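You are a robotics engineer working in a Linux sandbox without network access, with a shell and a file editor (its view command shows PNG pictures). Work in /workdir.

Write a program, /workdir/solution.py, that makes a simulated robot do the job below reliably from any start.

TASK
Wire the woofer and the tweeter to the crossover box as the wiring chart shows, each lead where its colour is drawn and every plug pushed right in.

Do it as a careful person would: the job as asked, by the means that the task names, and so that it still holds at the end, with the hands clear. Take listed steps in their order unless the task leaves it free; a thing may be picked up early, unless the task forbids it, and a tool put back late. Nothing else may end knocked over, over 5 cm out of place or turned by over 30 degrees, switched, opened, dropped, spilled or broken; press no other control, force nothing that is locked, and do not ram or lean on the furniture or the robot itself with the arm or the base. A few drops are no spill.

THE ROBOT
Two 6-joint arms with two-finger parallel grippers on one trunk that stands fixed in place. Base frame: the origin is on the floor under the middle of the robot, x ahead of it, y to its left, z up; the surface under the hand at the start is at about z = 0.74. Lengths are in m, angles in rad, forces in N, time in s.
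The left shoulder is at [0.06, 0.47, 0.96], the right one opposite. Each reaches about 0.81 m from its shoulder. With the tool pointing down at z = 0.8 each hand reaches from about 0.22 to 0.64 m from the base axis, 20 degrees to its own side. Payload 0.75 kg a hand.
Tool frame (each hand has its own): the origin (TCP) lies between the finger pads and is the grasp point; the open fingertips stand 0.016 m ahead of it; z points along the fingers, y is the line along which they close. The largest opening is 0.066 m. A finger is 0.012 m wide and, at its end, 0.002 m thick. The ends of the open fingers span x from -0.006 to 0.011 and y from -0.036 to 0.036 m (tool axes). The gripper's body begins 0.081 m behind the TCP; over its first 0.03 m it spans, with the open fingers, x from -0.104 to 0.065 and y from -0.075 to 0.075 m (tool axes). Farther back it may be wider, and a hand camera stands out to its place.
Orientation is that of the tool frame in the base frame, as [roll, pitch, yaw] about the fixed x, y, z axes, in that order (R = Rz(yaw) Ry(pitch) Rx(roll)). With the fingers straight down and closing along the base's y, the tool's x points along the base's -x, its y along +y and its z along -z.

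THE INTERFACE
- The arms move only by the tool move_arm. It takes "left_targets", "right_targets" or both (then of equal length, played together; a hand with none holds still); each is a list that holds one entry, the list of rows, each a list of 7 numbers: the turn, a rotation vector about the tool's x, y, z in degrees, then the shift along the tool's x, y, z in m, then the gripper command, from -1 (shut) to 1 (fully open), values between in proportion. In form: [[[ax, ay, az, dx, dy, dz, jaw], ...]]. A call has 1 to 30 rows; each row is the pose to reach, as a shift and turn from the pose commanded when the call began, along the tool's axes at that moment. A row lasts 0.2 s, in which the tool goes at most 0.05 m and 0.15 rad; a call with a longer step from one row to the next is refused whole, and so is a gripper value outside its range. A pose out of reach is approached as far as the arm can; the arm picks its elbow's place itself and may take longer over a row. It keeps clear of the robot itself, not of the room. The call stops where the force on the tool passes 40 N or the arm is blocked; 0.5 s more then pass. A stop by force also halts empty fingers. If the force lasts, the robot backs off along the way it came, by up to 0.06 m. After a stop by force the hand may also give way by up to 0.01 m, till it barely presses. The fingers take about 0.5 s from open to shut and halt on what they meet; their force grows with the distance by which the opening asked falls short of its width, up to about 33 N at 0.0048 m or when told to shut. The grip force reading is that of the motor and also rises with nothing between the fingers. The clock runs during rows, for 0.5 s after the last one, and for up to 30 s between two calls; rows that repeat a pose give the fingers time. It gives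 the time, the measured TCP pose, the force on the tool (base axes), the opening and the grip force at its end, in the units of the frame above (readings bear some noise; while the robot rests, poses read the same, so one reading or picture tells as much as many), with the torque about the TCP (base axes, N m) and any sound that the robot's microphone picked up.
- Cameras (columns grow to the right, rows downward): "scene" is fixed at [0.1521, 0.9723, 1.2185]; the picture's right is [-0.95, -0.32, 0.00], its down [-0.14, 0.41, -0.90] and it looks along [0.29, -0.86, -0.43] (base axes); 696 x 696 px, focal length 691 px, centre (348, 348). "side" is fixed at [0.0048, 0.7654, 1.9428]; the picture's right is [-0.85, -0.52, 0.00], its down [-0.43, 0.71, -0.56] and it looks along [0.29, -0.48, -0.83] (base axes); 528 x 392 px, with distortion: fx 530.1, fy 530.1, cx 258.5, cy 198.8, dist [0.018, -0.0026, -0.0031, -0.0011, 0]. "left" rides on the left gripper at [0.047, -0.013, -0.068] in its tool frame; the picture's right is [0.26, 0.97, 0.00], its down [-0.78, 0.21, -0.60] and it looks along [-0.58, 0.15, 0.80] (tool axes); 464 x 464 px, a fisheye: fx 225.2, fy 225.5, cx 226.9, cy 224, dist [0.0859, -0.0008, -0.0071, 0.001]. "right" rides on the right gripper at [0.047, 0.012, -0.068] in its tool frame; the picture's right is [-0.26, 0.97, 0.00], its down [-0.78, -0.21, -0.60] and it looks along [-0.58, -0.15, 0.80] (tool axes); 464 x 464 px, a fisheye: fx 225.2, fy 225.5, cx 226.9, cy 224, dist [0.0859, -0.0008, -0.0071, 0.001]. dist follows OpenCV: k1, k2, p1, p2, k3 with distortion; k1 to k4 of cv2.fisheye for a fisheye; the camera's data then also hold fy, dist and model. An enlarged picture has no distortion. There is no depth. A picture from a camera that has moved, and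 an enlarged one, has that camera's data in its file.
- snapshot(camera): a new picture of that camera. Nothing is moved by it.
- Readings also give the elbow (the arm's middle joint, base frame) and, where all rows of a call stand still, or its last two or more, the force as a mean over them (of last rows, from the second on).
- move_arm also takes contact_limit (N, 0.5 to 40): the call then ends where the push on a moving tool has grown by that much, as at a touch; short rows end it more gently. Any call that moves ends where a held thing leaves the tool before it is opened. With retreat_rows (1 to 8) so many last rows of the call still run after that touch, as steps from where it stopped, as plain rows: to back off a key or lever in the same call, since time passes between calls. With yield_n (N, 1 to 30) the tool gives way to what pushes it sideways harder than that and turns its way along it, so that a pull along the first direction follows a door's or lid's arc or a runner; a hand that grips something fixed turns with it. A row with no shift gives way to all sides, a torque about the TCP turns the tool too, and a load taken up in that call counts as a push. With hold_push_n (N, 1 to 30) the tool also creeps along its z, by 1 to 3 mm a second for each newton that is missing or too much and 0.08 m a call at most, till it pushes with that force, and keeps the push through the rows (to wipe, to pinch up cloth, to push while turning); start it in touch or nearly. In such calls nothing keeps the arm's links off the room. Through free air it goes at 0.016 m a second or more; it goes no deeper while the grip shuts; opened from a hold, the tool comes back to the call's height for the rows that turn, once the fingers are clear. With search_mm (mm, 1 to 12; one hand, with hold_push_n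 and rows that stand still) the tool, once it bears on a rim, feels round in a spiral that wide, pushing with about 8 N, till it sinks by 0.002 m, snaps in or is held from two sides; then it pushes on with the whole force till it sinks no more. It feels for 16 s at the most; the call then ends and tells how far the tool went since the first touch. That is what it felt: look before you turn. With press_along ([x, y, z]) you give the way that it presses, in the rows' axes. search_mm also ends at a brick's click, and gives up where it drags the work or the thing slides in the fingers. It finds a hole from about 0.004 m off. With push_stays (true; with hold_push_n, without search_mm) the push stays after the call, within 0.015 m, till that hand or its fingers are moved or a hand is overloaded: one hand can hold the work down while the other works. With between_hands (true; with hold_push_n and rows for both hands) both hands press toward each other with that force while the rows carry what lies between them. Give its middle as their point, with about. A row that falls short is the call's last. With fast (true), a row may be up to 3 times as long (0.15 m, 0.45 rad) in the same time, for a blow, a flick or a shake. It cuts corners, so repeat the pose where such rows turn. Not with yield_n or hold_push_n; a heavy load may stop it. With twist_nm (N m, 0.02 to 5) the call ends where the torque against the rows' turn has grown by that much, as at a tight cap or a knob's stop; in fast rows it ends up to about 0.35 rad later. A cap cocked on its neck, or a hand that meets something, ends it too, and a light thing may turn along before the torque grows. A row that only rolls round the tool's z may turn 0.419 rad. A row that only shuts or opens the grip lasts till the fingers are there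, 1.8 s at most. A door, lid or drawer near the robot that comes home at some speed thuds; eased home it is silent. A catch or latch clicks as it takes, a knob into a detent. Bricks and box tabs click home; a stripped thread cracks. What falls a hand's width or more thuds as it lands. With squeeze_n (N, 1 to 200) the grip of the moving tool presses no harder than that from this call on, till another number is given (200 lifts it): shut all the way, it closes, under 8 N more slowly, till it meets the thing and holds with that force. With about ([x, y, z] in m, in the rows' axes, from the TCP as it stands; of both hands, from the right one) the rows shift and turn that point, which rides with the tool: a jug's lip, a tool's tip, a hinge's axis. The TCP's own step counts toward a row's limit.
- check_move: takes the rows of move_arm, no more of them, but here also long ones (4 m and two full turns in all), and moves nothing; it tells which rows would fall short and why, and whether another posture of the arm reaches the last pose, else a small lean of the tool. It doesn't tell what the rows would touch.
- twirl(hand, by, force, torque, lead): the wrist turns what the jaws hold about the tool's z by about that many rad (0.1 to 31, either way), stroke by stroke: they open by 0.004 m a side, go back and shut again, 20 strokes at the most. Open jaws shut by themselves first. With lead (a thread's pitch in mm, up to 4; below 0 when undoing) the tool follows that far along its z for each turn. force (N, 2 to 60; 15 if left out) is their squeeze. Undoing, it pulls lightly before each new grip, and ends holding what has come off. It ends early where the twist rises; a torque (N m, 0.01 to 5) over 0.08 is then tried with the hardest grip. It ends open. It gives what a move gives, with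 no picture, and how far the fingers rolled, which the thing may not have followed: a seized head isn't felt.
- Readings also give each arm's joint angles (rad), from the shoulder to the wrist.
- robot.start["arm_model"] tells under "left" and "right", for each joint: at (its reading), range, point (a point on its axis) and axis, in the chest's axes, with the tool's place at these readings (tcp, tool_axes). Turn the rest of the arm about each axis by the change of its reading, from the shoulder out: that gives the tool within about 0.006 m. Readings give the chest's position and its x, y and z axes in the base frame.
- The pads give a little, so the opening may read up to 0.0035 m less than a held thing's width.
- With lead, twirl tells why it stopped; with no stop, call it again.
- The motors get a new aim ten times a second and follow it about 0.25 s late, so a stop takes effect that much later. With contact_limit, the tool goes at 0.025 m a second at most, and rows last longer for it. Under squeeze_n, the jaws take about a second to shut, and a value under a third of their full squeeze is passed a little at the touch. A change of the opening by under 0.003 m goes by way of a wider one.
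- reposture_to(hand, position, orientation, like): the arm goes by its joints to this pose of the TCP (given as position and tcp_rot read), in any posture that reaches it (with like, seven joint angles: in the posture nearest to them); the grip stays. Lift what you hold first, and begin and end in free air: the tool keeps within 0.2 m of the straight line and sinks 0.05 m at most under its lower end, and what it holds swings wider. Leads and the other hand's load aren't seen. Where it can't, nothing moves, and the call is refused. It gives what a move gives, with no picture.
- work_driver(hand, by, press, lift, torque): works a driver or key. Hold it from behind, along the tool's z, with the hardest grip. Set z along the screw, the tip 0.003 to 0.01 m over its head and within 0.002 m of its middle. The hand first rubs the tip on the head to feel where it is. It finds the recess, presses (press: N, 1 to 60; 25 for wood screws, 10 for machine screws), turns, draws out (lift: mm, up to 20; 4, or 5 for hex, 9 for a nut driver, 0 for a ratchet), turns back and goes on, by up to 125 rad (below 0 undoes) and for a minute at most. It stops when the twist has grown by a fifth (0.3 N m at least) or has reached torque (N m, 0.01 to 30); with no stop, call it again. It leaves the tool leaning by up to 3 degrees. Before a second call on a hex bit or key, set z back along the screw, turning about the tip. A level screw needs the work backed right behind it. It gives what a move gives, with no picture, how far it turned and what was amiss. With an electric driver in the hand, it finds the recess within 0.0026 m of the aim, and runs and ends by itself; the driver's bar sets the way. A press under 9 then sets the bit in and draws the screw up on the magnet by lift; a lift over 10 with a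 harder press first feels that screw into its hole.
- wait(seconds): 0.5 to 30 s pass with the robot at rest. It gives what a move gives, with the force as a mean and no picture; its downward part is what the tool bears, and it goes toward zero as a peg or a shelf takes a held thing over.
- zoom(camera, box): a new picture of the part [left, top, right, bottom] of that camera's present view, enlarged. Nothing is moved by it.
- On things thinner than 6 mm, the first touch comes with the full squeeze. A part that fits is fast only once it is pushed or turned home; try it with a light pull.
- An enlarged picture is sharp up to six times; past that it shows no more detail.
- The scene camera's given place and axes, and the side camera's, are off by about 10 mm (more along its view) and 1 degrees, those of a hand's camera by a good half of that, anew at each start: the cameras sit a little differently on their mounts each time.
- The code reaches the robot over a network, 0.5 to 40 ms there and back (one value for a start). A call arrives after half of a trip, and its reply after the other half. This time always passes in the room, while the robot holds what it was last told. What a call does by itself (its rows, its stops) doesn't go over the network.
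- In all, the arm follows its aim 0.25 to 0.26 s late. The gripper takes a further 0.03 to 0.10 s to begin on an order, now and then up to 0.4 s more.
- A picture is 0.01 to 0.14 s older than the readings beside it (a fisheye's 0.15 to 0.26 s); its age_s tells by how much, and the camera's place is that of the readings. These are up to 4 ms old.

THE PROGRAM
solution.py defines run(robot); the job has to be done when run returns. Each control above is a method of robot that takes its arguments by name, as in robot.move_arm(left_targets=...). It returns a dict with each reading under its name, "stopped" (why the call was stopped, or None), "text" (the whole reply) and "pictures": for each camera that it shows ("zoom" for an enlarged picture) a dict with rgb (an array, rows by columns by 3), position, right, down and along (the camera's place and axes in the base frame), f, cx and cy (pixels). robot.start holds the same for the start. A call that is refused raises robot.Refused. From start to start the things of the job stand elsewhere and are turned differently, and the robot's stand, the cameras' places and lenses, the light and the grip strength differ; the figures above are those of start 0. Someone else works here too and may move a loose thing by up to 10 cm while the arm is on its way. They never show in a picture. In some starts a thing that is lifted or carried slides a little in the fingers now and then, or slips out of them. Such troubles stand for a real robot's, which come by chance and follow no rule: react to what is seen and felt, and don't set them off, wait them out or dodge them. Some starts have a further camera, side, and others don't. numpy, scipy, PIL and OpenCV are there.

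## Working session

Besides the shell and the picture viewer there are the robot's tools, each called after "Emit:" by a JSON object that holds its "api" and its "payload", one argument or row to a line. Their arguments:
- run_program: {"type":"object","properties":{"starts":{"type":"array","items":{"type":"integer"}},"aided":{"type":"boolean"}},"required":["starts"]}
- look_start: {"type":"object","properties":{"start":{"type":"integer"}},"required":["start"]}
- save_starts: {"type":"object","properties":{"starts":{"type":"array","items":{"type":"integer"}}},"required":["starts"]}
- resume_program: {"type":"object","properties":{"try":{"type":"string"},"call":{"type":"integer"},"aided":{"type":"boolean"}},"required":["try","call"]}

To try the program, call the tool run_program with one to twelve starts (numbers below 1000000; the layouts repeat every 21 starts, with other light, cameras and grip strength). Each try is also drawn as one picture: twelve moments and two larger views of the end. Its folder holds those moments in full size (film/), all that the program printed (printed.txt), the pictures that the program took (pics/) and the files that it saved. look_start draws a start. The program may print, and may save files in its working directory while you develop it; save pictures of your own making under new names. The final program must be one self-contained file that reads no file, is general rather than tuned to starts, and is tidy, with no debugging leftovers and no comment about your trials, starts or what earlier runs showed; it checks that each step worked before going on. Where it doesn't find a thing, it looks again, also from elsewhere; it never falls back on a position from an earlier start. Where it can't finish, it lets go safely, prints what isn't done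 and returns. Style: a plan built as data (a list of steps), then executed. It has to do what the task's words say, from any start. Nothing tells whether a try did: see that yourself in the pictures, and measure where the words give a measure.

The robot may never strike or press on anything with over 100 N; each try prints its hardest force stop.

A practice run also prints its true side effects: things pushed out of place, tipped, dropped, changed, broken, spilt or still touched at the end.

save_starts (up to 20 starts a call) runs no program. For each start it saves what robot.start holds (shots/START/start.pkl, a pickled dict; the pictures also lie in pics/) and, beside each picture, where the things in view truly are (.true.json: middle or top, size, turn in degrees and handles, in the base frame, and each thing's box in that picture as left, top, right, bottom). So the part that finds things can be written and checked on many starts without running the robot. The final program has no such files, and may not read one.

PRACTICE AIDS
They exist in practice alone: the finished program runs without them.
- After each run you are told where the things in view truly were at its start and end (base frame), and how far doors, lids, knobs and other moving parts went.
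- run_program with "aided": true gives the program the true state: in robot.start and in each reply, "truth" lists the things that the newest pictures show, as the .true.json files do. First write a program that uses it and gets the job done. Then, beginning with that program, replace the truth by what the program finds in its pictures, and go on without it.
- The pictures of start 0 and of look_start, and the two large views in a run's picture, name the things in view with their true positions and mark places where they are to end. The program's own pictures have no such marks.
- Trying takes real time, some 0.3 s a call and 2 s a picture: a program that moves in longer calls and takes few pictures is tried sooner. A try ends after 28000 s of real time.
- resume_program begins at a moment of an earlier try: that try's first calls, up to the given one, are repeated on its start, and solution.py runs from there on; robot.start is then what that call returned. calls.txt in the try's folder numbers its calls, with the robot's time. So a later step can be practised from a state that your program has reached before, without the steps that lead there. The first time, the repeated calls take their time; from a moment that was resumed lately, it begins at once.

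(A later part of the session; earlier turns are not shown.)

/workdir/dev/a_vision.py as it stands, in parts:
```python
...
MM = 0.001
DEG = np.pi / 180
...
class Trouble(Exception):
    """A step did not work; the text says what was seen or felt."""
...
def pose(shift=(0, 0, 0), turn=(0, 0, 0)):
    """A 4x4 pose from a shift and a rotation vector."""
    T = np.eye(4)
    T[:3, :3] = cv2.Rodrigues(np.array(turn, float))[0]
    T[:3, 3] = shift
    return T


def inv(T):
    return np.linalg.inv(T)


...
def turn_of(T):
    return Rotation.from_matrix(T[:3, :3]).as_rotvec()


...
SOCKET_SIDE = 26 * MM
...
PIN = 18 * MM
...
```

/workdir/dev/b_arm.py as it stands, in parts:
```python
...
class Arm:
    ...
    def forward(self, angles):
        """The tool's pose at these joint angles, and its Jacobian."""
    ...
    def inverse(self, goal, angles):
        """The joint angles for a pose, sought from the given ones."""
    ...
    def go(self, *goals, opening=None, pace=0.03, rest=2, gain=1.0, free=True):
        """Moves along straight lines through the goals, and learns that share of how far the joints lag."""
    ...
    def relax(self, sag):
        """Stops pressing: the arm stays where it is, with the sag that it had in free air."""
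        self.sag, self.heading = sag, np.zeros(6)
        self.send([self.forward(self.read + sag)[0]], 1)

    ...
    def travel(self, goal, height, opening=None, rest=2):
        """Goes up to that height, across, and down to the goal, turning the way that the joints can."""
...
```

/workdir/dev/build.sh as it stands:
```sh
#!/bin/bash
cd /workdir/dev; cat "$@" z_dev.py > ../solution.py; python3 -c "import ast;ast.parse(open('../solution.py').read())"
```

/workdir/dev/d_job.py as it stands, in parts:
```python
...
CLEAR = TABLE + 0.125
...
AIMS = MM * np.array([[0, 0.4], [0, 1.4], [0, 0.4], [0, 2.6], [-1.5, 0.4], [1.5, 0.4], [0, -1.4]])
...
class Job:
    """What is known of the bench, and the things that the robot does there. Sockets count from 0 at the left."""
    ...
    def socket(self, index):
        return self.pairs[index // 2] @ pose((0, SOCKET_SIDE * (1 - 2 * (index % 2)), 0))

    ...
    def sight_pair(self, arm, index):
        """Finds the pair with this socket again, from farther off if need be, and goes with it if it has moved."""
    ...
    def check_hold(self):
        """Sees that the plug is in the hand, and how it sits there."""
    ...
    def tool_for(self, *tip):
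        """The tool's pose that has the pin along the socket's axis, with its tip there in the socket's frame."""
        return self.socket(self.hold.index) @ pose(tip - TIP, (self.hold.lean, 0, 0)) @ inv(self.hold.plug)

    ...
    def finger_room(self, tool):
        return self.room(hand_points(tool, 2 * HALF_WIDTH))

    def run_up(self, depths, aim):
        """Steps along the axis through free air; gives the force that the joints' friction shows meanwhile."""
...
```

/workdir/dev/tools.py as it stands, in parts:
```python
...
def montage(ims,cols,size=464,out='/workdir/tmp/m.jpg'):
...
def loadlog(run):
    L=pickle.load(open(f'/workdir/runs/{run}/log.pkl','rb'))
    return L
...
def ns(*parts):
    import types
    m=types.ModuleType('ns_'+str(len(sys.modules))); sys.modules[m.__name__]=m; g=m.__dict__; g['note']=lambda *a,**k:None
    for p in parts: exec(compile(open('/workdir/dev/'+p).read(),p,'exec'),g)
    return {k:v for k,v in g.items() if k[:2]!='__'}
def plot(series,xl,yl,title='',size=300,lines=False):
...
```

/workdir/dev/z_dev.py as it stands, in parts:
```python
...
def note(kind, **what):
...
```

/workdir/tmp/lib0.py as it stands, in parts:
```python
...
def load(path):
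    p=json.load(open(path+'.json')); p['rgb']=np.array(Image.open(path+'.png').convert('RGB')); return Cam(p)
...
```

```bash
cd /workdir/dev; cat > t30.py <<'E'
"""all pushes: socket, arm, grip, force before the snap, gap after"""
from tools import *
from collections import defaultdict
rows=[]
for run in sorted(glob.glob('/workdir/runs/'+(sys.argv[1] if len(sys.argv)>1 else '01[678]')+'_*')):
    name=os.path.basename(run); L=loadlog(name); prev=None; seq=[]; first=None; hold=None
    for e in L:
        if e['kind']=='send': prev=e
        if e['kind']=='hold': hold=e
        if e['kind']=='step' and e['what']=='run':
            if seq or first is None: first=e['tip'][0]
            seq=[]
        if e['kind']=='step' and e['what']=='push':
            r=prev['reply']
            seq.append((*(e['tip']*1000),*e['force'],'snap' in (r.get('heard') or ''),r[prev['side']+'_finger_force'],e['owed']*1000))
        elif e['kind']=='fit' and e['what']=='gap' and seq:
            S=np.array(seq); k=np.flatnonzero(S[:,6]); snap=len(k)>0; k=k[0] if len(k) else len(S)
            rows.append(dict(name=name,call=e['call'],index=e['index'],side=prev['side'],again=first>0,snap=snap,load=S[:max(k,1),3].min(),z=S[:max(k,1),2].min(),grip=S[-1,7],gap=-e['change'][0]*1000,owed=S[max(k-1,0),8],pitch=np.arctan2(hold['plug'][2,0],-hold['plug'][0,0])*57.3,lean=hold['lean']*57.3)); seq=[]; first=None
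G=defaultdict(list)
for r in rows:
    if not r['again']: G[r['index'],r['side']].append(r)
for k in sorted(G):
    R=G[k]; print(k,len(R),'no snap',sum(not r['snap'] for r in R),'load',np.percentile([r['load'] for r in R],[0,10,50,90]).round(0),'z',np.percentile([r['z'] for r in R],[0,10,50]).round(1),'owed',np.percentile([r['owed'] for r in R],[50,90]).round(0))
for r in rows:
    if r['again'] or not r['snap']: print({k:(round(float(v),1) if isinstance(v,float) else v) for k,v in r.items()}.values())
print('grips',sorted({r['name'][9:]:round(r['grip']) for r in rows}.items(),key=lambda x:x[1]))
E
python3 t30.py
```

```text
(0, 'left') 36 no snap 2 load [-26. -22. -18. -12.] z [-4.2 -3.7 -2. ] owed [15. 20.]
(1, 'left') 36 no snap 0 load [-22. -19. -12. -10.] z [-3.2 -2.9 -0.9] owed [11. 16.]
(2, 'left') 36 no snap 2 load [-24. -20. -14. -11.] z [-4.7 -3.4 -0.9] owed [15. 25.]
(3, 'left') 30 no snap 2 load [-25. -21. -14. -10.] z [-6.3 -2.9 -1.1] owed [15. 26.]
(3, 'right') 6 no snap 1 load [-25. -22. -16. -11.] z [-6.  -5.3 -1.9] owed [22. 34.]
(4, 'left') 17 no snap 2 load [-23. -22. -17. -10.] z [-8.4 -6.2 -1.5] owed [20. 34.]
(4, 'right') 19 no snap 1 load [-24. -22. -14. -11.] z [-3.4 -2.8 -1.2] owed [16. 28.]
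(5, 'left') 7 no snap 0 load [-21. -20. -13.  -9.] z [-4.7 -2.9 -1.1] owed [12. 23.]
(5, 'right') 29 no snap 4 load [-27. -22. -17. -11.] z [-20.3  -4.8  -2.3] owed [18. 29.]
(6, 'right') 36 no snap 1 load [-26. -20. -16. -10.] z [-5.1 -3.  -1.4] owed [14. 25.]
(7, 'right') 35 no snap 0 load [-23. -21. -15. -10.] z [-3.8 -2.9 -1.1] owed [13. 20.]
dict_values(['016_start27', 273, 4, 'left', np.False_, False, -16.8, -8.4, 19.9, 9.0, 21.5, 21.0, -10.0])
dict_values(['016_start27', 300, 4, 'left', np.True_, True, -18.3, -3.4, 19.8, 0.1, 22.3, 21.0, -10.0])
dict_values(['016_start34', 343, 4, 'left', np.False_, False, -22.0, -7.5, 32.3, 5.4, 37.8, 26.0, -20.0])
dict_values(['016_start34', 371, 4, 'right', np.True_, True, -21.1, -4.1, 32.9, 0.2, 23.0, 26.0, -20.0])
dict_values(['016_start35', 338, 5, 'right', np.False_, False, -26.7, -3.3, 24.1, 3.2, 31.6, 31.0, 28.0])
dict_values(['016_start35', 356, 5, 'right', np.True_, True, -15.0, -2.7, 24.1, 1.5, 10.5, 31.0, 28.0])
dict_values(['016_start35', 382, 5, 'right', np.True_, False, -26.8, -3.5, 23.9, 0.1, 32.3, 31.0, 28.0])
dict_values(['016_start38', 321, 4, 'left', np.True_, False, -23.1, -5.8, 25.9, 0.3, 28.7, 21.0, -20.0])
dict_values(['016_start38', 427, 5, 'right', np.False_, False, -11.0, -20.3, 25.8, -0.0, 17.0, 21.0, 10.0])
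dict_values(['016_start38', 741, 6, 'right', np.False_, False, -25.8, -5.1, 26.3, 0.7, 31.3, 21.0, 10.0])
dict_values(['016_start38', 781, 5, 'right', np.True_, False, -27.5, -5.2, 26.0, 2.8, 36.4, 21.0, 10.0])
dict_values(['016_start38', 806, 5, 'right', np.True_, False, -26.1, -4.0, 25.6, 3.0, 29.4, 21.0, 10.0])
dict_values(['016_start38', 839, 5, 'right', np.True_, False, -26.4, -4.3, 25.8, 2.9, 37.4, 21.0, 10.0])
dict_values(['016_start38', 869, 5, 'right', np.True_, False, -27.6, -5.9, 26.0, 2.9, 36.0, 21.0, 10.0])
dict_values(['016_start38', 901, 5, 'right', np.True_, False, -25.6, -7.1, 25.9, 2.9, 32.1, 21.0, 10.0])
dict_values(['016_start38', 931, 5, 'right', np.True_, False, -27.6, -4.5, 26.4, 2.8, 36.4, 21.0, 10.0])
dict_values(['016_start38', 960, 5, 'right', np.True_, False, -26.2, -5.6, 26.0, 2.9, 28.3, 21.0, 10.0])
dict_values(['016_start38', 991, 5, 'right', np.True_, False, -25.4, -5.6, 26.2, 2.8, 38.7, 21.0, 10.0])
dict_values(['017_start27', 105, 0, 'left', np.True_, False, -17.5, -3.4, 19.6, 0.2, 12.1, 16.0, -0.0])
dict_values(['017_start27', 235, 3, 'left', np.False_, False, -25.2, -2.9, 19.9, 3.2, 21.3, 16.0, -0.0])
dict_values(['017_start27', 254, 3, 'left', np.True_, True, -14.4, -2.8, 20.2, 0.0, 9.4, 16.0, -0.0])
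dict_values(['017_start51', 238, 3, 'right', np.False_, False, -25.3, -6.0, 33.0, 5.2, 41.1, 26.0, 20.0])
dict_values(['017_start51', 269, 3, 'right', np.True_, True, -24.1, -5.4, 33.6, 0.1, 34.4, 26.0, 20.0])
dict_values(['017_start52', 192, 3, 'left', np.False_, False, -18.1, -4.6, 19.2, 2.9, 18.6, 16.0, -20.0])
dict_values(['017_start52', 209, 3, 'left', np.True_, True, -6.6, -1.0, 20.4, -0.6, 4.7, 16.0, -20.0])
dict_values(['017_start58', 446, 2, 'left', np.True_, False, -16.4, -3.2, 23.3, 0.2, 16.1, 16.0, 0.0])
dict_values(['017_start61', 312, 4, 'right', np.False_, False, -14.2, -2.0, 26.0, 4.7, 14.0, 16.0, 10.0])
dict_values(['017_start61', 337, 4, 'right', np.True_, True, -18.7, -4.2, 26.0, 0.0, 22.2, 16.0, 10.0])
dict_values(['018_start45', 247, 3, 'right', np.True_, False, -15.5, -0.2, 22.1, 0.0, 18.8, 16.0, 10.0])
dict_values(['018_start46', 208, 2, 'left', np.False_, False, -24.2, -4.1, 32.8, 4.8, 27.5, 16.0, -0.0])
dict_values(['018_start46', 229, 2, 'left', np.True_, True, -16.6, -2.2, 32.9, 0.1, 15.9, 16.0, -0.0])
dict_values(['018_start49', 207, 0, 'left', np.False_, False, -24.1, -4.0, 27.2, 2.2, 20.0, 16.0, -0.0])
dict_values(['018_start49', 222, 0, 'left', np.True_, True, -10.8, -1.7, 26.6, 0.0, 4.4, 16.0, -0.0])
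dict_values(['018_start49', 366, 4, 'left', np.True_, False, -19.2, -2.4, 27.6, 0.2, 11.2, 21.0, -10.0])
dict_values(['018_start54', 217, 0, 'left', np.False_, False, -26.1, -4.2, 32.5, 5.0, 25.7, 16.0, -0.0])
dict_values(['018_start54', 234, 0, 'left', np.True_, True, -7.9, -0.5, 33.3, -0.0, 6.7, 16.0, -0.0])
dict_values(['018_start56', 289, 5, 'right', np.False_, False, -23.2, -4.3, 33.0, 3.6, 29.0, 31.0, 28.0])
dict_values(['018_start56', 307, 5, 'right', np.True_, True, -9.1, -0.6, 32.6, 0.2, 5.5, 31.0, 28.0])
dict_values(['018_start57', 98, 2, 'left', np.False_, False, -21.7, -4.7, 32.7, 4.5, 30.2, 21.0, -10.0])
dict_values(['018_start57', 123, 2, 'left', np.True_, True, -20.8, -1.5, 33.2, 0.1, 26.8, 21.0, -10.0])
dict_values(['018_start59', 248, 4, 'left', np.True_, False, -19.3, -1.6, 24.1, 0.0, 17.6, 21.0, -20.0])
dict_values(['018_start59', 294, 5, 'right', np.False_, False, -21.2, -5.4, 23.7, 5.5, 27.0, 21.0, 10.0])
dict_values(['018_start59', 318, 5, 'right', np.True_, False, -20.9, -5.3, 24.0, 4.7, 25.5, 21.0, 10.0])
dict_values(['018_start59', 341, 5, 'right', np.True_, False, -20.8, -5.3, 23.3, 3.8, 24.1, 21.0, 10.0])
dict_values(['018_start59', 401, 5, 'right', np.True_, True, -21.0, -2.6, 23.4, 0.0, 20.0, 21.0, 10.0])
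grips [('27', 20), ('52', 20), ('48', 20), ('44', 22), ('45', 22), ('58', 23), ('35', 24), ('59', 24), ('39', 25), ('31', 26), ('38', 26), ('53', 26), ('61', 26), ('60', 27), ('49', 28), ('36', 30), ('28', 32), ('64', 32), ('23', 33), ('24', 33), ('25', 33), ('33', 33), ('34', 33), ('42', 33), ('47', 33), ('50', 33), ('51', 33), ('62', 33), ('46', 33), ('54', 33), ('55', 33), ('56', 33), ('57', 33), ('43', 34)]
```

```bash
cd /workdir/dev; cat > t31.py <<'E'
"""t31.py RUN a b: the hand during a push: pad place, turn error, joint misses"""
from tools import *
g=ns('a_vision.py','b_arm.py','c_bench.py','d_job.py'); globals().update(g)
L=loadlog(sys.argv[1]); a,b=map(int,sys.argv[2:4])
np.set_printoptions(precision=1)
for e in L:
    if e['kind']=='fit' and e['what']=='pair': pair=e['pose']; index=e['index']
    if e['kind']=='fit' and e['what']=='hold': held=e['held']
    if e['kind']=='hold': lean=e['lean']
    if e['kind']=='send': s=e
    if e['kind']=='go': go=e
    if e['kind']=='step' and e['what'] in('run','push') and a<=e['call']<=b:
        S=pair@pose((0,SOCKET_SIDE*(1-2*(index%2)),0))
        P=inv(S)@go['tool']@held; G=inv(S)@go['goal']@held
        r=s['reply']; side=s['side']
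        print(e['call'],'tip',e['tip']*1000,'mid',P[:3,3]*1000,'goalmid',G[:3,3]*1000,'turn',turn_of(P@inv(G))/DEG,'F',e['force'],'Jmiss',(go['want']-go['read'])*1000,go['heading'].astype(int), 'S' if 'snap' in (r.get('heard') or '') else '')
E
python3 t31.py 018_start59 269 289; echo; python3 t31.py 018_start54 190 217
```

```text
269 tip [-4.9  0.4  0.6] mid [-37.9   0.5   0.6] goalmid [-38.   -0.    0.4] turn [-0.  -0.  -0.1] F [-5.3 -4.5  1. ] Jmiss [-1.1 -1.1  2.9  2.8 -2.1 -4.9] [-1  1 -1  1  1 -1] 
270 tip [-1.4  0.   0.5] mid [-34.4  -0.1   0.4] goalmid [-35.   -0.    0.4] turn [-0.  -0.1  0.3] F [-5.2 -4.7  1.3] Jmiss [ 1.3 -0.4  0.5 -1.9  1.7  7.1] [-1  1 -1  1  1 -1] 
271 tip [ 1.1 -1.2  0.5] mid [-31.9  -1.3   0.5] goalmid [-31.9  -0.    0.4] turn [-0.   0.   0.2] F [-0.2  0.1  0. ] Jmiss [ 2.4  3.4 -6.3 -3.5  3.5  8.5] [-1  1 -1  1  1 -1] 
272 tip [ 3.5 -0.1  0.2] mid [-29.5  -0.    0.1] goalmid [-29.4  -0.    0.4] turn [ 0.1 -0.  -0.1] F [-1.2 -1.1  1.5] Jmiss [-0.1  0.4 -2.4  1.4  3.3 -3.9] [-1  1 -1  1  1  1] 
273 tip [ 4.5 -0.3  0.1] mid [-28.5  -0.1   0.1] goalmid [-27.   -0.    0.4] turn [ 0.2  0.1 -0.3] F [-2.  -1.5  0.8] Jmiss [-1.5  3.8 -9.   1.3  6.1 -9.7] [-1  1 -1  1  1 -1] 
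274 tip [ 5.8  0.  -0.2] mid [-27.2  -0.    0.1] goalmid [-26.   -0.9   0.2] turn [-0.4  0.5  0.1] F [-4.  -2.4  1.6] Jmiss [ -2.1  -4.7  12.6  -6.1 -18.9   5.3] [-1  1 -1  1  1 -1] 
275 tip [ 7.9  0.2 -0.2] mid [-25.1   0.2  -0.1] goalmid [-24.7  -1.   -0. ] turn [0.1 0.1 0.1] F [ 6.1  7.5 -1.2] Jmiss [-0.8 -2.1  4.3 -5.2 -2.7  4.6] [-1 -1  1 -1 -1  1] 
276 tip [11.5  0.2 -0.6] mid [-21.5   0.5  -0.6] goalmid [-22.6   1.4  -0.4] turn [-0.  -0.  -0.5] F [-6.5 -3.9  3.9] Jmiss [  1.1  -1.7   2.7   5.   -2.5 -10.4] [-1  1 -1 -1  1  1] 
277 tip [11.5  0.4 -1.2] mid [-21.5   0.3  -1. ] goalmid [-19.  -1.  -0.] turn [0.  0.2 0.2] F [-5.1 -2.3  4.5] Jmiss [-3.2  0.4 -3.6 -4.9  1.1  2.7] [-1  1 -1  1  1 -1] 
278 tip [11.6  0.5 -1.8] mid [-21.4   0.4  -1.5] goalmid [-19.   -0.5  -0.5] turn [-0.1  0.5  0.1] F [-10.2  -4.4   4.4] Jmiss [-2.4 -1.4  1.6 -7.9 -6.9  5.2] [-1  1 -1 -1  1  1] 
279 tip [11.7  0.8 -2.2] mid [-21.3   0.6  -2.1] goalmid [-18.9  -0.7  -1.1] turn [-0.1  0.2  0.3] F [-2.1  3.4  3.8] Jmiss [-3.4 -0.3 -1.6 -4.3 -1.5  4.2] [-1 -1  1 -1 -1  1] 
280 tip [11.9  0.9 -2.2] mid [-21.1   0.9  -2.1] goalmid [-18.8   2.   -1.6] turn [-0.   0.1 -0.1] F [-13.4  -6.1   5.6] Jmiss [ -1.5   5.8 -12.8   1.4   4.1  -5.1] [-1  1 -1 -1  1  1] 
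281 tip [12.5  1.2 -2.8] mid [-20.5   1.3  -2.7] goalmid [-18.6  -0.3  -1.4] turn [-0.2  0.3 -0.2] F [-17.6  -8.5   6.2] Jmiss [-4.6 -4.3  5.4  1.2 -7.2 -7.3] [-1  1 -1  1 -1 -1] 
282 tip [12.5  1.3 -3.5] mid [-20.5   1.1  -3.4] goalmid [-18.    0.   -1.9] turn [-0.1  0.1  0.3] F [-4.   3.4  4. ] Jmiss [-3.7 -0.1 -4.8 -1.7  2.7  2.9] [-1 -1  1  1 -1 -1] 
283 tip [12.9  1.6 -3.8] mid [-20.1   1.4  -3.6] goalmid [-18.    2.5  -2.9] turn [-0.2  0.4  0.3] F [-18.2  -7.9   5.5] Jmiss [ 0.2  3.2 -6.6 -6.5 -2.8 10.3] [-1  1 -1 -1  1  1] 
284 tip [13.1  1.1 -3.9] mid [-19.9   1.2  -3.8] goalmid [-17.6   0.4  -3. ] turn [ 0.   0.2 -0.2] F [-7.5  3.2  2.3] Jmiss [-3.5  0.8 -3.3 -0.3 -1.4 -7.4] [-1 -1  1 -1 -1  1] 
285 tip [14.3  1.4 -4.1] mid [-18.7   1.4  -4.1] goalmid [-17.4   2.3  -3.6] turn [-0.1 -0.  -0.1] F [-17.3  -6.1   6. ] Jmiss [-1.4  3.4 -8.8  5.2  3.6 -6.1] [-1  1 -1 -1  1 -1] 
286 tip [14.7  1.6 -4.4] mid [-18.3   1.5  -4.4] goalmid [-16.2   0.2  -3.2] turn [-0.1  0.1  0.2] F [-19.3  -8.7   6.1] Jmiss [-3.8 -1.  -1.4 -0.2 -0.2 -1. ] [-1  1 -1  1  1 -1] 
287 tip [15.4  1.8 -5. ] mid [-17.6   1.7  -4.9] goalmid [-15.8   0.4  -3.5] turn [0.  0.2 0.1] F [-20.3  -8.7   4.8] Jmiss [-2.8 -2.3  0.6 -3.8 -0.6  0.5] [-1  1 -1  1  1 -1] 
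288 tip [16.8  1.6 -5. ] mid [-16.2   1.4  -4.9] goalmid [-15.1   0.6  -4.3] turn [-0.1  0.1  0.3] F [-18.7  -4.7   4.6] Jmiss [-2.1 -0.9 -0.1 -0.9 -0.6  3.3] [-1  1 -1 -1  1 -1] 
289 tip [19.1  1.7 -5.4] mid [-13.9   1.7  -5.3] goalmid [-13.7   0.4  -4.3] turn [-0.3  0.1 -0. ] F [-21.2  -8.3   4.8] Jmiss [ -2.7  -7.3  12.3   2.3 -10.2  -3. ] [-1  1 -1  1  1 -1] 

191 tip [-14.   -1.2   0.5] mid [-47.   -1.1   0.5] goalmid [-47.   -0.    0.4] turn [-0.2  0.  -0. ] F [-3.4  1.8  1.8] Jmiss [-1.1 -0.6  1.9 -6.8  0.   5. ] [-1  1 -1  1 -1 -1] 
192 tip [-10.1   0.2   0.4] mid [-43.1   0.2   0.4] goalmid [-42.   -0.    0.4] turn [-0. -0.  0.] F [-3.7  1.8  0.9] Jmiss [-0.9  2.3 -4.7  1.1  2.8 -2.3] [-1  1 -1  1  1 -1] 
193 tip [-4.5  0.6  0.4] mid [-37.5   0.7   0.4] goalmid [-38.    0.    0.4] turn [-0.  -0.1 -0.1] F [-3.8  2.4  0.9] Jmiss [ 2.7  0.2 -1.  -2.1  2.6  6.1] [-1  1 -1  1  1 -1] 
194 tip [-2.4  0.4 -0. ] mid [-35.4   0.4  -0. ] goalmid [-35.   -0.    0.4] turn [ 0.1  0.1 -0.1] F [-3.9  2.2  0.9] Jmiss [ 0.3 -0.2 -1.4  0.5  0.3  1.2] [-1  1 -1  1  1 -1] 
195 tip [-0.7  0.3  0.2] mid [-33.7   0.3   0.2] goalmid [-32.9   0.    0.4] turn [ 0.1  0.1 -0.1] F [ 0.1 -0.1  0.1] Jmiss [-0.5  0.9 -2.4  1.   0.  -0.1] [-1  1 -1  1  1 -1] 
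196 tip [ 1.1 -0.2  1. ] mid [-31.9  -0.2   1. ] goalmid [-31.2   0.    0.4] turn [ 0.1  0.1 -0.1] F [-0.1  0.3 -0.1] Jmiss [-1.6  2.3 -0.7  0.3 -3.1 -0.2] [-1  1 -1  1  1 -1] 
197 tip [ 4.1  0.4 -0.3] mid [-28.9   0.1  -0.3] goalmid [-29.4  -0.    0.4] turn [-0.1  0.   0.4] F [-0.5  0.6 -0.5] Jmiss [ 1.4 -2.5  1.2 -1.8  1.6 -4.2] [-1  1 -1  1 -1 -1] 
198 tip [ 5.1  0.4 -0.3] mid [-27.9   0.4  -0.2] goalmid [-26.4   0.6  -0.4] turn [ 0.1  0.2 -0.1] F [-1.6  0.3  0.3] Jmiss [-2.3  2.1 -1.7 -0.7 -4.1  0.6] [-1  1 -1  1  1 -1] 
199 tip [ 6.6 -0.2 -1. ] mid [-26.4  -0.   -1.1] goalmid [-25.4   0.5  -0.2] turn [ 0.1 -0.1 -0.2] F [-2.5  0.1  1.2] Jmiss [-2.9 -0.7 -3.3  5.1  4.  -3.3] [-1  1 -1  1 -1 -1] 
200 tip [ 7.  -0.2 -1.4] mid [-26.   -0.3  -1.3] goalmid [-23.9  -0.1  -0.9] turn [0.1 0.2 0.2] F [-4.8  1.3  0.9] Jmiss [-3.5  1.8 -4.5  3.1 -1.2 -9. ] [-1  1 -1  1  1 -1] 
201 tip [ 9.6  0.1 -1.3] mid [-23.4  -0.1  -1.3] goalmid [-23.5   0.3  -1.2] turn [-0.  -0.1  0.2] F [-4.   0.6  2.3] Jmiss [ -1.5  -0.8   0.5   4.9   0.7 -10.1] [-1  1 -1  1 -1 -1] 
202 tip [11.8  0.1 -1.6] mid [-21.2   0.2  -1.5] goalmid [-20.9   0.3  -1. ] turn [ 0.1  0.2 -0.1] F [-7.1  0.8  2.7] Jmiss [-0.3 -1.6  1.5 -3.6 -2.9  5.2] [-1  1 -1  1  1 -1] 
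203 tip [12.1  0.1 -1.7] mid [-20.9   0.2  -1.6] goalmid [-18.7   0.4  -1.2] turn [ 0.1  0.2 -0.1] F [-9.8  0.7  4.6] Jmiss [-2.9  2.1 -4.9 -0.6 -0.5 -0.3] [-1  1 -1  1  1 -1] 
204 tip [12.4  0.3 -2.4] mid [-20.6   0.4  -2.2] goalmid [-18.4   0.4  -1. ] turn [ 0.2  0.5 -0.2] F [-13.1   2.2   6.6] Jmiss [-2.  -1.4 -0.7 -4.9 -6.7  6.1] [-1  1 -1  1  1 -1] 
205 tip [12.7  0.4 -2.8] mid [-20.3   0.3  -2.6] goalmid [-18.1   1.2  -1.4] turn [0.1 0.5 0. ] F [-14.8   1.2   7.7] Jmiss [-3.8 -1.8  0.4 -5.2 -6.7  0.8] [-1  1 -1 -1 -1  1] 
206 tip [13.5  0.2 -3.3] mid [-19.5  -0.   -3.2] goalmid [-17.8   0.8  -1.7] turn [0.1 0.2 0.4] F [-17.5   0.2   7.7] Jmiss [ -5.4  -2.9  -0.5   7.9  -2.6 -19.1] [-1  1 -1 -1 -1  1] 
207 tip [13.8 -0.2 -3.6] mid [-19.2  -0.1  -3.5] goalmid [-17.    0.3  -2.1] turn [ 0.1  0.2 -0.1] F [-18.1   1.4   7.7] Jmiss [-3.7 -0.9 -3.6  1.  -0.3 -2.6] [-1  1 -1  1 -1 -1] 
208 tip [14.  -0.2 -3.8] mid [-19.   -0.   -3.7] goalmid [-16.7   0.4  -2.4] turn [ 0.1  0.2 -0.3] F [-20.9   2.3   7.9] Jmiss [-3.1 -0.4 -4.2 -2.2  0.2  4.6] [-1  1 -1  1 -1 -1] 
209 tip [14.1  0.1 -4.1] mid [-18.9   0.1  -3.9] goalmid [-16.5   0.7  -2.6] turn [-0.   0.5 -0. ] F [-22.9   1.3   6.5] Jmiss [ -2.   -1.1  -1.9 -11.7  -3.1   8.5] [-1  1 -1 -1 -1  1] 
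210 tip [14.5  0.1 -4.2] mid [-18.5   0.1  -4. ] goalmid [-16.4   0.6  -3.2] turn [-0.   0.3 -0. ] F [-23.2   0.5   6.3] Jmiss [-1.8  0.2 -2.6 -8.9 -2.1  6.3] [-1  1 -1 -1 -1  1] 
211 tip [15.9  0.4 -3.6] mid [-17.1   0.6  -3.6] goalmid [-16.    0.3  -3.2] turn [ 0.2 -0.  -0.3] F [-23.   -1.6   5.3] Jmiss [-1.8  1.2 -4.4  7.1  2.1 -3.1] [-1  1 -1 -1 -1  1] 
212 tip [16.8  0.1 -4. ] mid [-16.2   0.2  -3.9] goalmid [-14.6  -0.2  -2.8] turn [-0.   0.3 -0.2] F [-26.1   2.1   6. ] Jmiss [  1.   -0.2  -3.4 -10.    0.4  11.9] [-1  1 -1  1  1 -1] 
```

```bash
cd /workdir/dev; cat > t32.py <<'E'
"""joint stiffness from the readings"""
from tools import *
from types import SimpleNamespace as S
g=ns('a_vision.py','b_arm.py','c_bench.py','d_job.py'); globals().update(g)
np.set_printoptions(precision=3)
for name in ['018_start59','018_start54','018_start46','017_start27','017_start52']:
    L=loadlog(name)
    st=dict(L[0]['start']); st['pictures']=pickle.load(open('/workdir/shots/0/start.pkl','rb'))['pictures']
    job=Job(S(start=st)); arms={a.side:a for a in job.arms}
    D={'left':[],'right':[]}; prev=None
    for e in L:
        if e['kind']=='send': s=e
        if e['kind']=='step' and e['what'] in('run','push'):
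            a=arms[s['side']]; r=s['reply']
            T,J=a.forward(s['read']); W=np.r_[r.get(a.side+'_mean force',r[a.side+'_wrist_force']),r[a.side+'_torque']]
            cur=(s['call'],J.T@W,a.inverse(s['command'],s['read'])-s['read'],J)
            if prev and prev[0]==cur[0]-1: D[a.side].append((cur[1]-prev[1],cur[2]-prev[2]))
            prev=cur
    for side in D:
        A=np.array(D[side]); K=-(A[:,0]*A[:,1]).sum(0)/(A[:,1]**2).sum(0); res=(A[:,0]+K*A[:,1]).std(0)
        print(name,side,len(A),K.round(1),res.round(2),A[:,0].std(0).round(2))
    J=prev[3]; C=J@np.diag(1/K)@J.T; print('Ctt mm/N\n',C[:3,:3]*1000,'\nKtt N/mm\n',np.linalg.inv(C)[:3,:3]/1000)
E
python3 t32.py
```

```text
018_start59 left 101 [156.5  14.3 128.4   7.5   5.5  -0.3] [0.39 0.72 1.03 0.12 0.88 0.04] [0.48 0.75 1.36 0.12 0.88 0.04]
018_start59 right 107 [102.3  10.2 179.4  11.3 -23.5   0.4] [0.41 1.45 1.3  0.12 1.47 0.05] [0.44 1.47 2.29 0.13 1.48 0.05]
Ctt mm/N
 [[ 4.046  1.679  7.294]
 [ 1.679  2.922 -6.979]
 [ 7.294 -6.979 36.422]] 
Ktt N/mm
 [[ 4.82  -4.975  0.094]
 [-4.975  5.857 -0.056]
 [ 0.094 -0.056 -0.03 ]]
018_start54 left 85 [131.   17.3 130.2   6.4   7.8   1.6] [0.4  0.76 0.83 0.12 0.77 0.05] [0.45 0.78 1.18 0.12 0.77 0.05]
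018_start54 right 72 [149.2 -17.1 167.9  12.3 -16.9   2. ] [0.36 0.78 0.96 0.2  1.23 0.06] [0.51 0.84 1.93 0.2  1.24 0.06]
Ctt mm/N
 [[  1.074  -3.097  -2.827]
 [ -3.097  -0.741  -3.857]
 [ -2.827  -3.857 -15.711]] 
Ktt N/mm
 [[ 2.67   2.221  0.205]
 [ 2.221  3.039  0.188]
 [ 0.205  0.188 -0.114]]
018_start46 left 86 [157.5   6.  184.9   8.7  25.2  -0.4] [0.48 0.93 1.3  0.16 1.31 0.05] [0.59 0.94 1.87 0.16 1.32 0.05]
018_start46 right 72 [118.4  22.9 150.9   4.   30.    1.1] [0.35 1.04 1.18 0.14 0.93 0.05] [0.43 1.1  1.48 0.14 0.94 0.05]
Ctt mm/N
 [[ 4.109 -0.816  4.32 ]
 [-0.816  4.827  1.813]
 [ 4.32   1.813 10.91 ]] 
Ktt N/mm
 [[3.034 1.324 0.181]
 [1.324 1.359 0.12 ]
 [0.181 0.12  0.282]]
017_start27 left 138 [108.4 -40.7 122.8   8.1   1.9   1.4] [0.32 0.49 0.82 0.11 0.68 0.05] [0.4  0.56 1.07 0.12 0.68 0.05]
017_start27 right 42 [123.3  72.7  34.   12.   24.8   1.4] [0.3  0.44 0.78 0.12 0.46 0.04] [0.32 0.69 0.79 0.12 0.47 0.04]
Ctt mm/N
 [[4.618 0.209 4.009]
 [0.209 5.027 2.503]
 [4.009 2.503 7.789]] 
Ktt N/mm
 [[ 1.985  1.223 -0.196]
 [ 1.223  1.412 -0.128]
 [-0.196 -0.128  0.315]]
017_start52 left 95 [ 99.6 -24.3 115.4   4.   -5.4   1.1] [0.31 0.45 1.02 0.11 0.87 0.05] [0.36 0.52 1.34 0.11 0.87 0.05]
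017_start52 right 82 [143.7  17.5 127.3   5.  -26.1   0. ] [0.31 0.7  0.84 0.11 0.74 0.04] [0.39 0.73 1.19 0.11 0.77 0.04]
Ctt mm/N
 [[ 2.857 -1.612  5.065]
 [-1.612  3.086  2.098]
 [ 5.065  2.098 14.322]] 
Ktt N/mm
 [[ 2.471  0.963 -0.053]
 [ 0.963  1.25  -0.065]
 [-0.053 -0.065 -0.045]]
```

```bash
cd /workdir/dev; cat > t32.py <<'E'
"""joint stiffness from the readings"""
from tools import *
from types import SimpleNamespace as S
g=ns('a_vision.py','b_arm.py','c_bench.py','d_job.py'); globals().update(g)
np.set_printoptions(precision=3)
AL=[]
for run in sorted(glob.glob('/workdir/runs/018_*')):
    name=os.path.basename(run); L=loadlog(name)
    st=dict(L[0]['start']); st['pictures']=pickle.load(open('/workdir/shots/0/start.pkl','rb'))['pictures']
    job=Job(S(start=st)); arms={a.side:a for a in job.arms}
    D={'left':[],'right':[]}; base=None
    for e in L:
        if e['kind']=='send': s=e
        if e['kind']=='go': go=e
        if e['kind']=='step' and e['what'] in('run','push'):
            a=arms[s['side']]; r=s['reply']
            T,J=a.forward(s['read']); W=np.r_[r.get(a.side+'_mean force',r[a.side+'_wrist_force']),r[a.side+'_torque']]
            cur=(W,go['lag']-go['heading']*go['friction'],go['heading'])
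            if e['what']=='run': base=cur
            elif np.all(cur[2][:3]==base[2][:3]) and e['force'][0]<-6: D[a.side].append((J.T@(W-base[0]),cur[1]-base[1],W-base[0]))
    for side in D:
        A=np.array(D[side])
        if len(A)<8: continue
        AL.append(A)
        C=-(A[:,0]*A[:,1]).sum(0)/(A[:,0]**2).sum(0); res=(A[:,1]+C*A[:,0]).std(0)
        print(name,side,len(A),(1/C).round(0),(res*1000).round(0),(np.sqrt((A[:,1]**2).mean(0))*1000).round(0),A[:,2].mean(0).round(2))
A=np.concatenate(AL)
montage([plot([(-A[:,0,j],A[:,1,j])],(-np.abs(A[:,0,j]).max(),np.abs(A[:,0,j]).max()),(-np.abs(A[:,1,j]).max(),np.abs(A[:,1,j]).max()),f'{j} {np.abs(A[:,0,j]).max():.1f}Nm {np.abs(A[:,1,j]).max():.3f}') for j in range(6)],3,300)
E
python3 t32.py
```

```text
018_start44 left 46 [172. 474. 534.  65. 146.  24.] [2. 3. 6. 5. 6. 6.] [12.  3.  9. 12. 17.  7.] [-12.75   2.43   3.63   0.01   0.12   0.03]
018_start44 right 14 [  187.  -818. -6908.    53.   145.    68.] [2. 3. 3. 3. 4. 5.] [16.  4.  3. 18. 16.  5.] [-13.56  -4.     4.16  -0.03   0.11  -0.15]
018_start45 left 30 [165. 405. 306.  68. 199.  44.] [2. 4. 4. 5. 5. 5.] [18.  4. 11. 17. 11.  6.] [-12.41   2.64   3.65   0.06   0.14   0.12]
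018_start45 right 48 [168. 514. 867.  78. 123.  16.] [3. 3. 6. 8. 5. 8.] [16.  6.  8. 14. 19. 11.] [-13.37  -3.22   4.6   -0.09   0.13  -0.12]
018_start46 left 34 [  177. -1720.   578.    75.   131.    24.] [3. 3. 3. 5. 3. 6.] [16.  3.  7. 17. 20.  7.] [-14.31   3.91   5.14   0.05   0.12   0.08]
018_start46 right 25 [ 169. -622.  795.   74.  120.   18.] [ 3.  3.  5.  7.  5. 10.] [16.  3.  7. 13. 20. 11.] [-13.59  -5.49   5.25  -0.06   0.08  -0.08]
018_start48 left 45 [183. 814. 490.  44. 162. -65.] [2. 3. 7. 6. 8. 8.] [ 9.  4. 10. 14. 17.  8.] [-13.3    2.47   4.4    0.06   0.14   0.08]
018_start48 right 16 [178. 323. 230.  70. 273.  21.] [2. 2. 5. 3. 5. 3.] [19.  3. 15. 16. 10.  7.] [-15.75  -4.51   5.32   0.02   0.13  -0.12]
018_start49 left 38 [201. 345. 457.  60. 138.  39.] [3. 2. 4. 6. 6. 6.] [ 8.  4. 11. 12. 22.  8.] [-14.74   3.66   5.91   0.09   0.21   0.08]
018_start49 right 13 [178. 329. 332.  82. 242. 160.] [2. 2. 7. 3. 7. 3.] [18.  3. 11. 14. 11.  4.] [-12.25  -3.22   4.22  -0.02   0.11  -0.14]
018_start54 left 38 [165. 669. 361.  61. 164.  85.] [ 3.  2.  4.  9.  4. 12.] [17.  2. 11. 17. 14. 12.] [-12.39   3.08   5.02   0.13   0.18   0.1 ]
018_start54 right 23 [ 179. -639.  465.   80.  166.   12.] [3. 2. 4. 7. 4. 8.] [15.  2.  8. 15. 14. 12.] [-12.38  -3.76   4.74  -0.07   0.11  -0.09]
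018_start55 left 37 [179. 431. 363.  61. 154.  22.] [2. 4. 7. 5. 5. 5.] [21.  4. 11. 19. 15.  7.] [-13.87   4.14   4.1    0.01   0.11   0.09]
018_start55 right 21 [ 185. -537.  551.   62.  144.   88.] [3. 2. 5. 5. 5. 3.] [16.  3.  7. 16. 15.  4.] [-12.08  -3.15   4.49  -0.08   0.15  -0.11]
018_start56 left 45 [169. 156. 341.  74. 211.  49.] [2. 4. 6. 4. 6. 6.] [21.  7. 13. 11. 15.  6.] [-15.57   3.     4.45   0.05   0.15   0.04]
018_start56 right 24 [168. 299. 179.  85. 265.  20.] [2. 4. 6. 4. 5. 7.] [17.  5. 17.  9.  9.  9.] [-13.54  -5.37   4.65  -0.05   0.1   -0.1 ]
018_start57 left 28 [ 165. -335.  511.   79.  147.   17.] [3. 5. 8. 4. 6. 8.] [18.  5. 11. 14. 17. 11.] [-13.24   5.74   4.6    0.03   0.13   0.13]
018_start57 right 38 [ 176.  912. 1038.   73.  113.   20.] [3. 3. 7. 6. 7. 5.] [16.  5.  8. 14. 24.  7.] [-14.65  -2.95   5.01  -0.05   0.16  -0.09]
018_start59 left 35 [176. 223. 599.  59. 146.  48.] [2. 4. 8. 6. 7. 8.] [16.  5. 10. 15. 17.  8.] [-13.62   4.44   4.06  -0.01   0.07   0.06]
018_start59 right 45 [   177. -10231.    401.     63.    154.     32.] [3. 4. 7. 6. 4. 9.] [17.  4. 12. 17. 19. 10.] [-15.77  -5.97   5.3   -0.05   0.19  -0.13]
018_start60 left 53 [162. 343. 455.  80. 145.  30.] [2. 3. 5. 3. 5. 7.] [20.  5. 10. 14. 17.  7.] [-14.02   2.45   4.11   0.05   0.15   0.07]
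018_start60 right 30 [  166. -1059.   238.    62.   274.    31.] [3. 4. 6. 6. 5. 7.] [20.  4. 15. 17. 10.  8.] [-12.94  -3.95   3.58  -0.09   0.17  -0.12]
018_start64 left 25 [ 172. -273.  641.   74.  136.   14.] [3. 2. 4. 6. 4. 6.] [16.  3.  6. 14. 15. 11.] [-11.55   3.67   4.19   0.06   0.13   0.11]
018_start64 right 27 [   190.   1355.    513.     64.    145. -11170.] [3. 2. 4. 5. 5. 5.] [14.  2.  7. 17. 13.  5.] [-11.09  -2.67   3.9   -0.09   0.1   -0.1 ]
```

View /workdir/tmp/m.jpg

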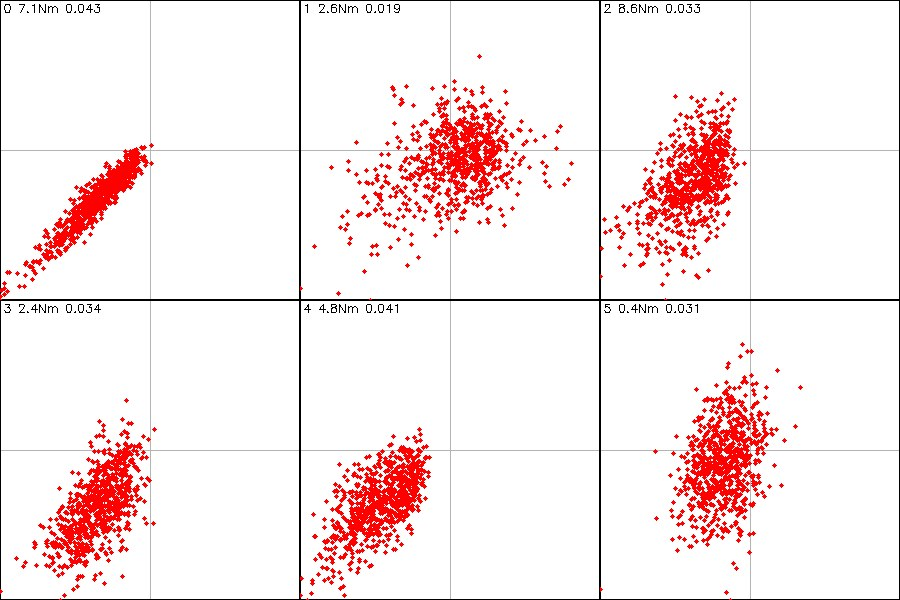

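```bash
cd /workdir/dev; cat > x_exp4.py <<'E'

STIFFNESS = np.array([172, 265, 300, 68, 150, 30])
STYLE = {"now": "A"}


def push(self, aim, drag):
    arm, sag, axes = self.hold.arm, self.hold.arm.sag, self.socket(self.hold.index)[:3, :3]
    tip, load, owed, since_snap = self.tip(), np.zeros(3), 0, 0
    style, heading = STYLE["now"], arm.heading
    gy, gz = {"A": (0, 0), "B": (0.5, 0.5), "C": (1.0, 1.0), "D": (0.5, 1.6)}[style]
    try:
        for _ in range(30):
            if style == "A":
                across = aim if tip[0] < 4 * MM else tip[1:] + np.clip(load[1:] * (0.4, 0.15), -1.2, 1.2) * MM
            else:
                across = aim if tip[0] < 4 * MM else tip[1:]
                if tip[0] > 4 * MM and np.all(arm.heading[:3] == heading[:3]):
                    arm.sag = arm.sag + arm.forward(arm.read)[1][:3].T @ axes @ (np.clip(load, -5, 5) * (0, gy, gz)) / STIFFNESS
            arm.go(self.tool_for(tip[0] + 2.5 * MM, *across), pace=0.006, gain=0.8, free=False)
            gained, tip = self.tip()[0] - tip[0], self.tip()
            load = axes.T @ (arm.force - drag)
            owed += 2.5 * MM - gained
            since_snap += since_snap > 0 or "snap" in (arm.reply.get("heard") or "")
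            note("step", what="push", tip=tip, force=load, owed=owed, style=style, index=self.hold.index)
            if since_snap > 3 or (since_snap > 1 and load[0] < -12) or (since_snap and STYLE.get("exp")):
                break
            if since_snap == 0 and tip[0] < 7 * MM and owed > (5.5 if tip[0] < 3.2 * MM else 10) * MM:
                return None
            too_hard = load[0] < -26 or (tip[0] > PIN and np.linalg.norm(arm.force) > 30)
            if too_hard or (since_snap == 0 and tip[0] > PIN + 7 * MM) or self.finger_room(arm.tool) < 0:
                break
        return 0 if since_snap else max(2 * MM, PIN - tip[0])
    finally:
        arm.relax(sag)


Job.push = push
_put_in = Job.put_in
COUNT = [0]


def put_in(self):
    arm, index = self.hold.arm, self.hold.index
    arm.travel(self.tool_for(-0.035, 0, 0.075), CLEAR, rest=0)
    aim = AIMS[0]
    STYLE["exp"] = True
    for k in range(4):
        STYLE["now"] = "ABCD"[(k + COUNT[0]) % 4]
        arm.go(self.tool_for(-0.022, 0, 0.075), self.tool_for(0.002, 0, 0.075))
        self.sight_pair(arm, index)
        arm.go(self.tool_for(-0.024, 0, 0.065), self.tool_for(-0.03, *aim), self.tool_for(-0.02, *aim), pace=0.02)
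        self.check_hold()
        off = inv(self.hold.taken) @ self.hold.plug
        if self.finger_room(self.tool_for(PIN, 0, 0)) < 1 * MM or abs(off[0, 3]) > 6 * MM or abs(turn_of(off)[1]) > 12 * DEG:
            STYLE.update(now="C", exp=False)
            COUNT[0] += 1
            raise Trouble("slid")
        drag = self.run_up(MM * np.array([-14, -9, -5, -2]), aim)
        gap = self.push(aim, drag)
        note("trial", gap=gap)
        arm.go(self.tool_for(-0.02, 0, 0), pace=0.004)
    COUNT[0] += 1
    STYLE.update(now="C", exp=False)
    _put_in(self)


def put_in_once(self):
    if self.hold.index in STYLE.setdefault("done", set()):
        return _put_in(self)
    STYLE["done"].add(self.hold.index)
    try:
        put_in(self)
    finally:
        STYLE.update(now="C", exp=False)


Job.put_in = put_in_once
E
./build.sh a_vision.py b_arm.py c_bench.py d_job.py x_exp4.py
```

```text
(no output)
```

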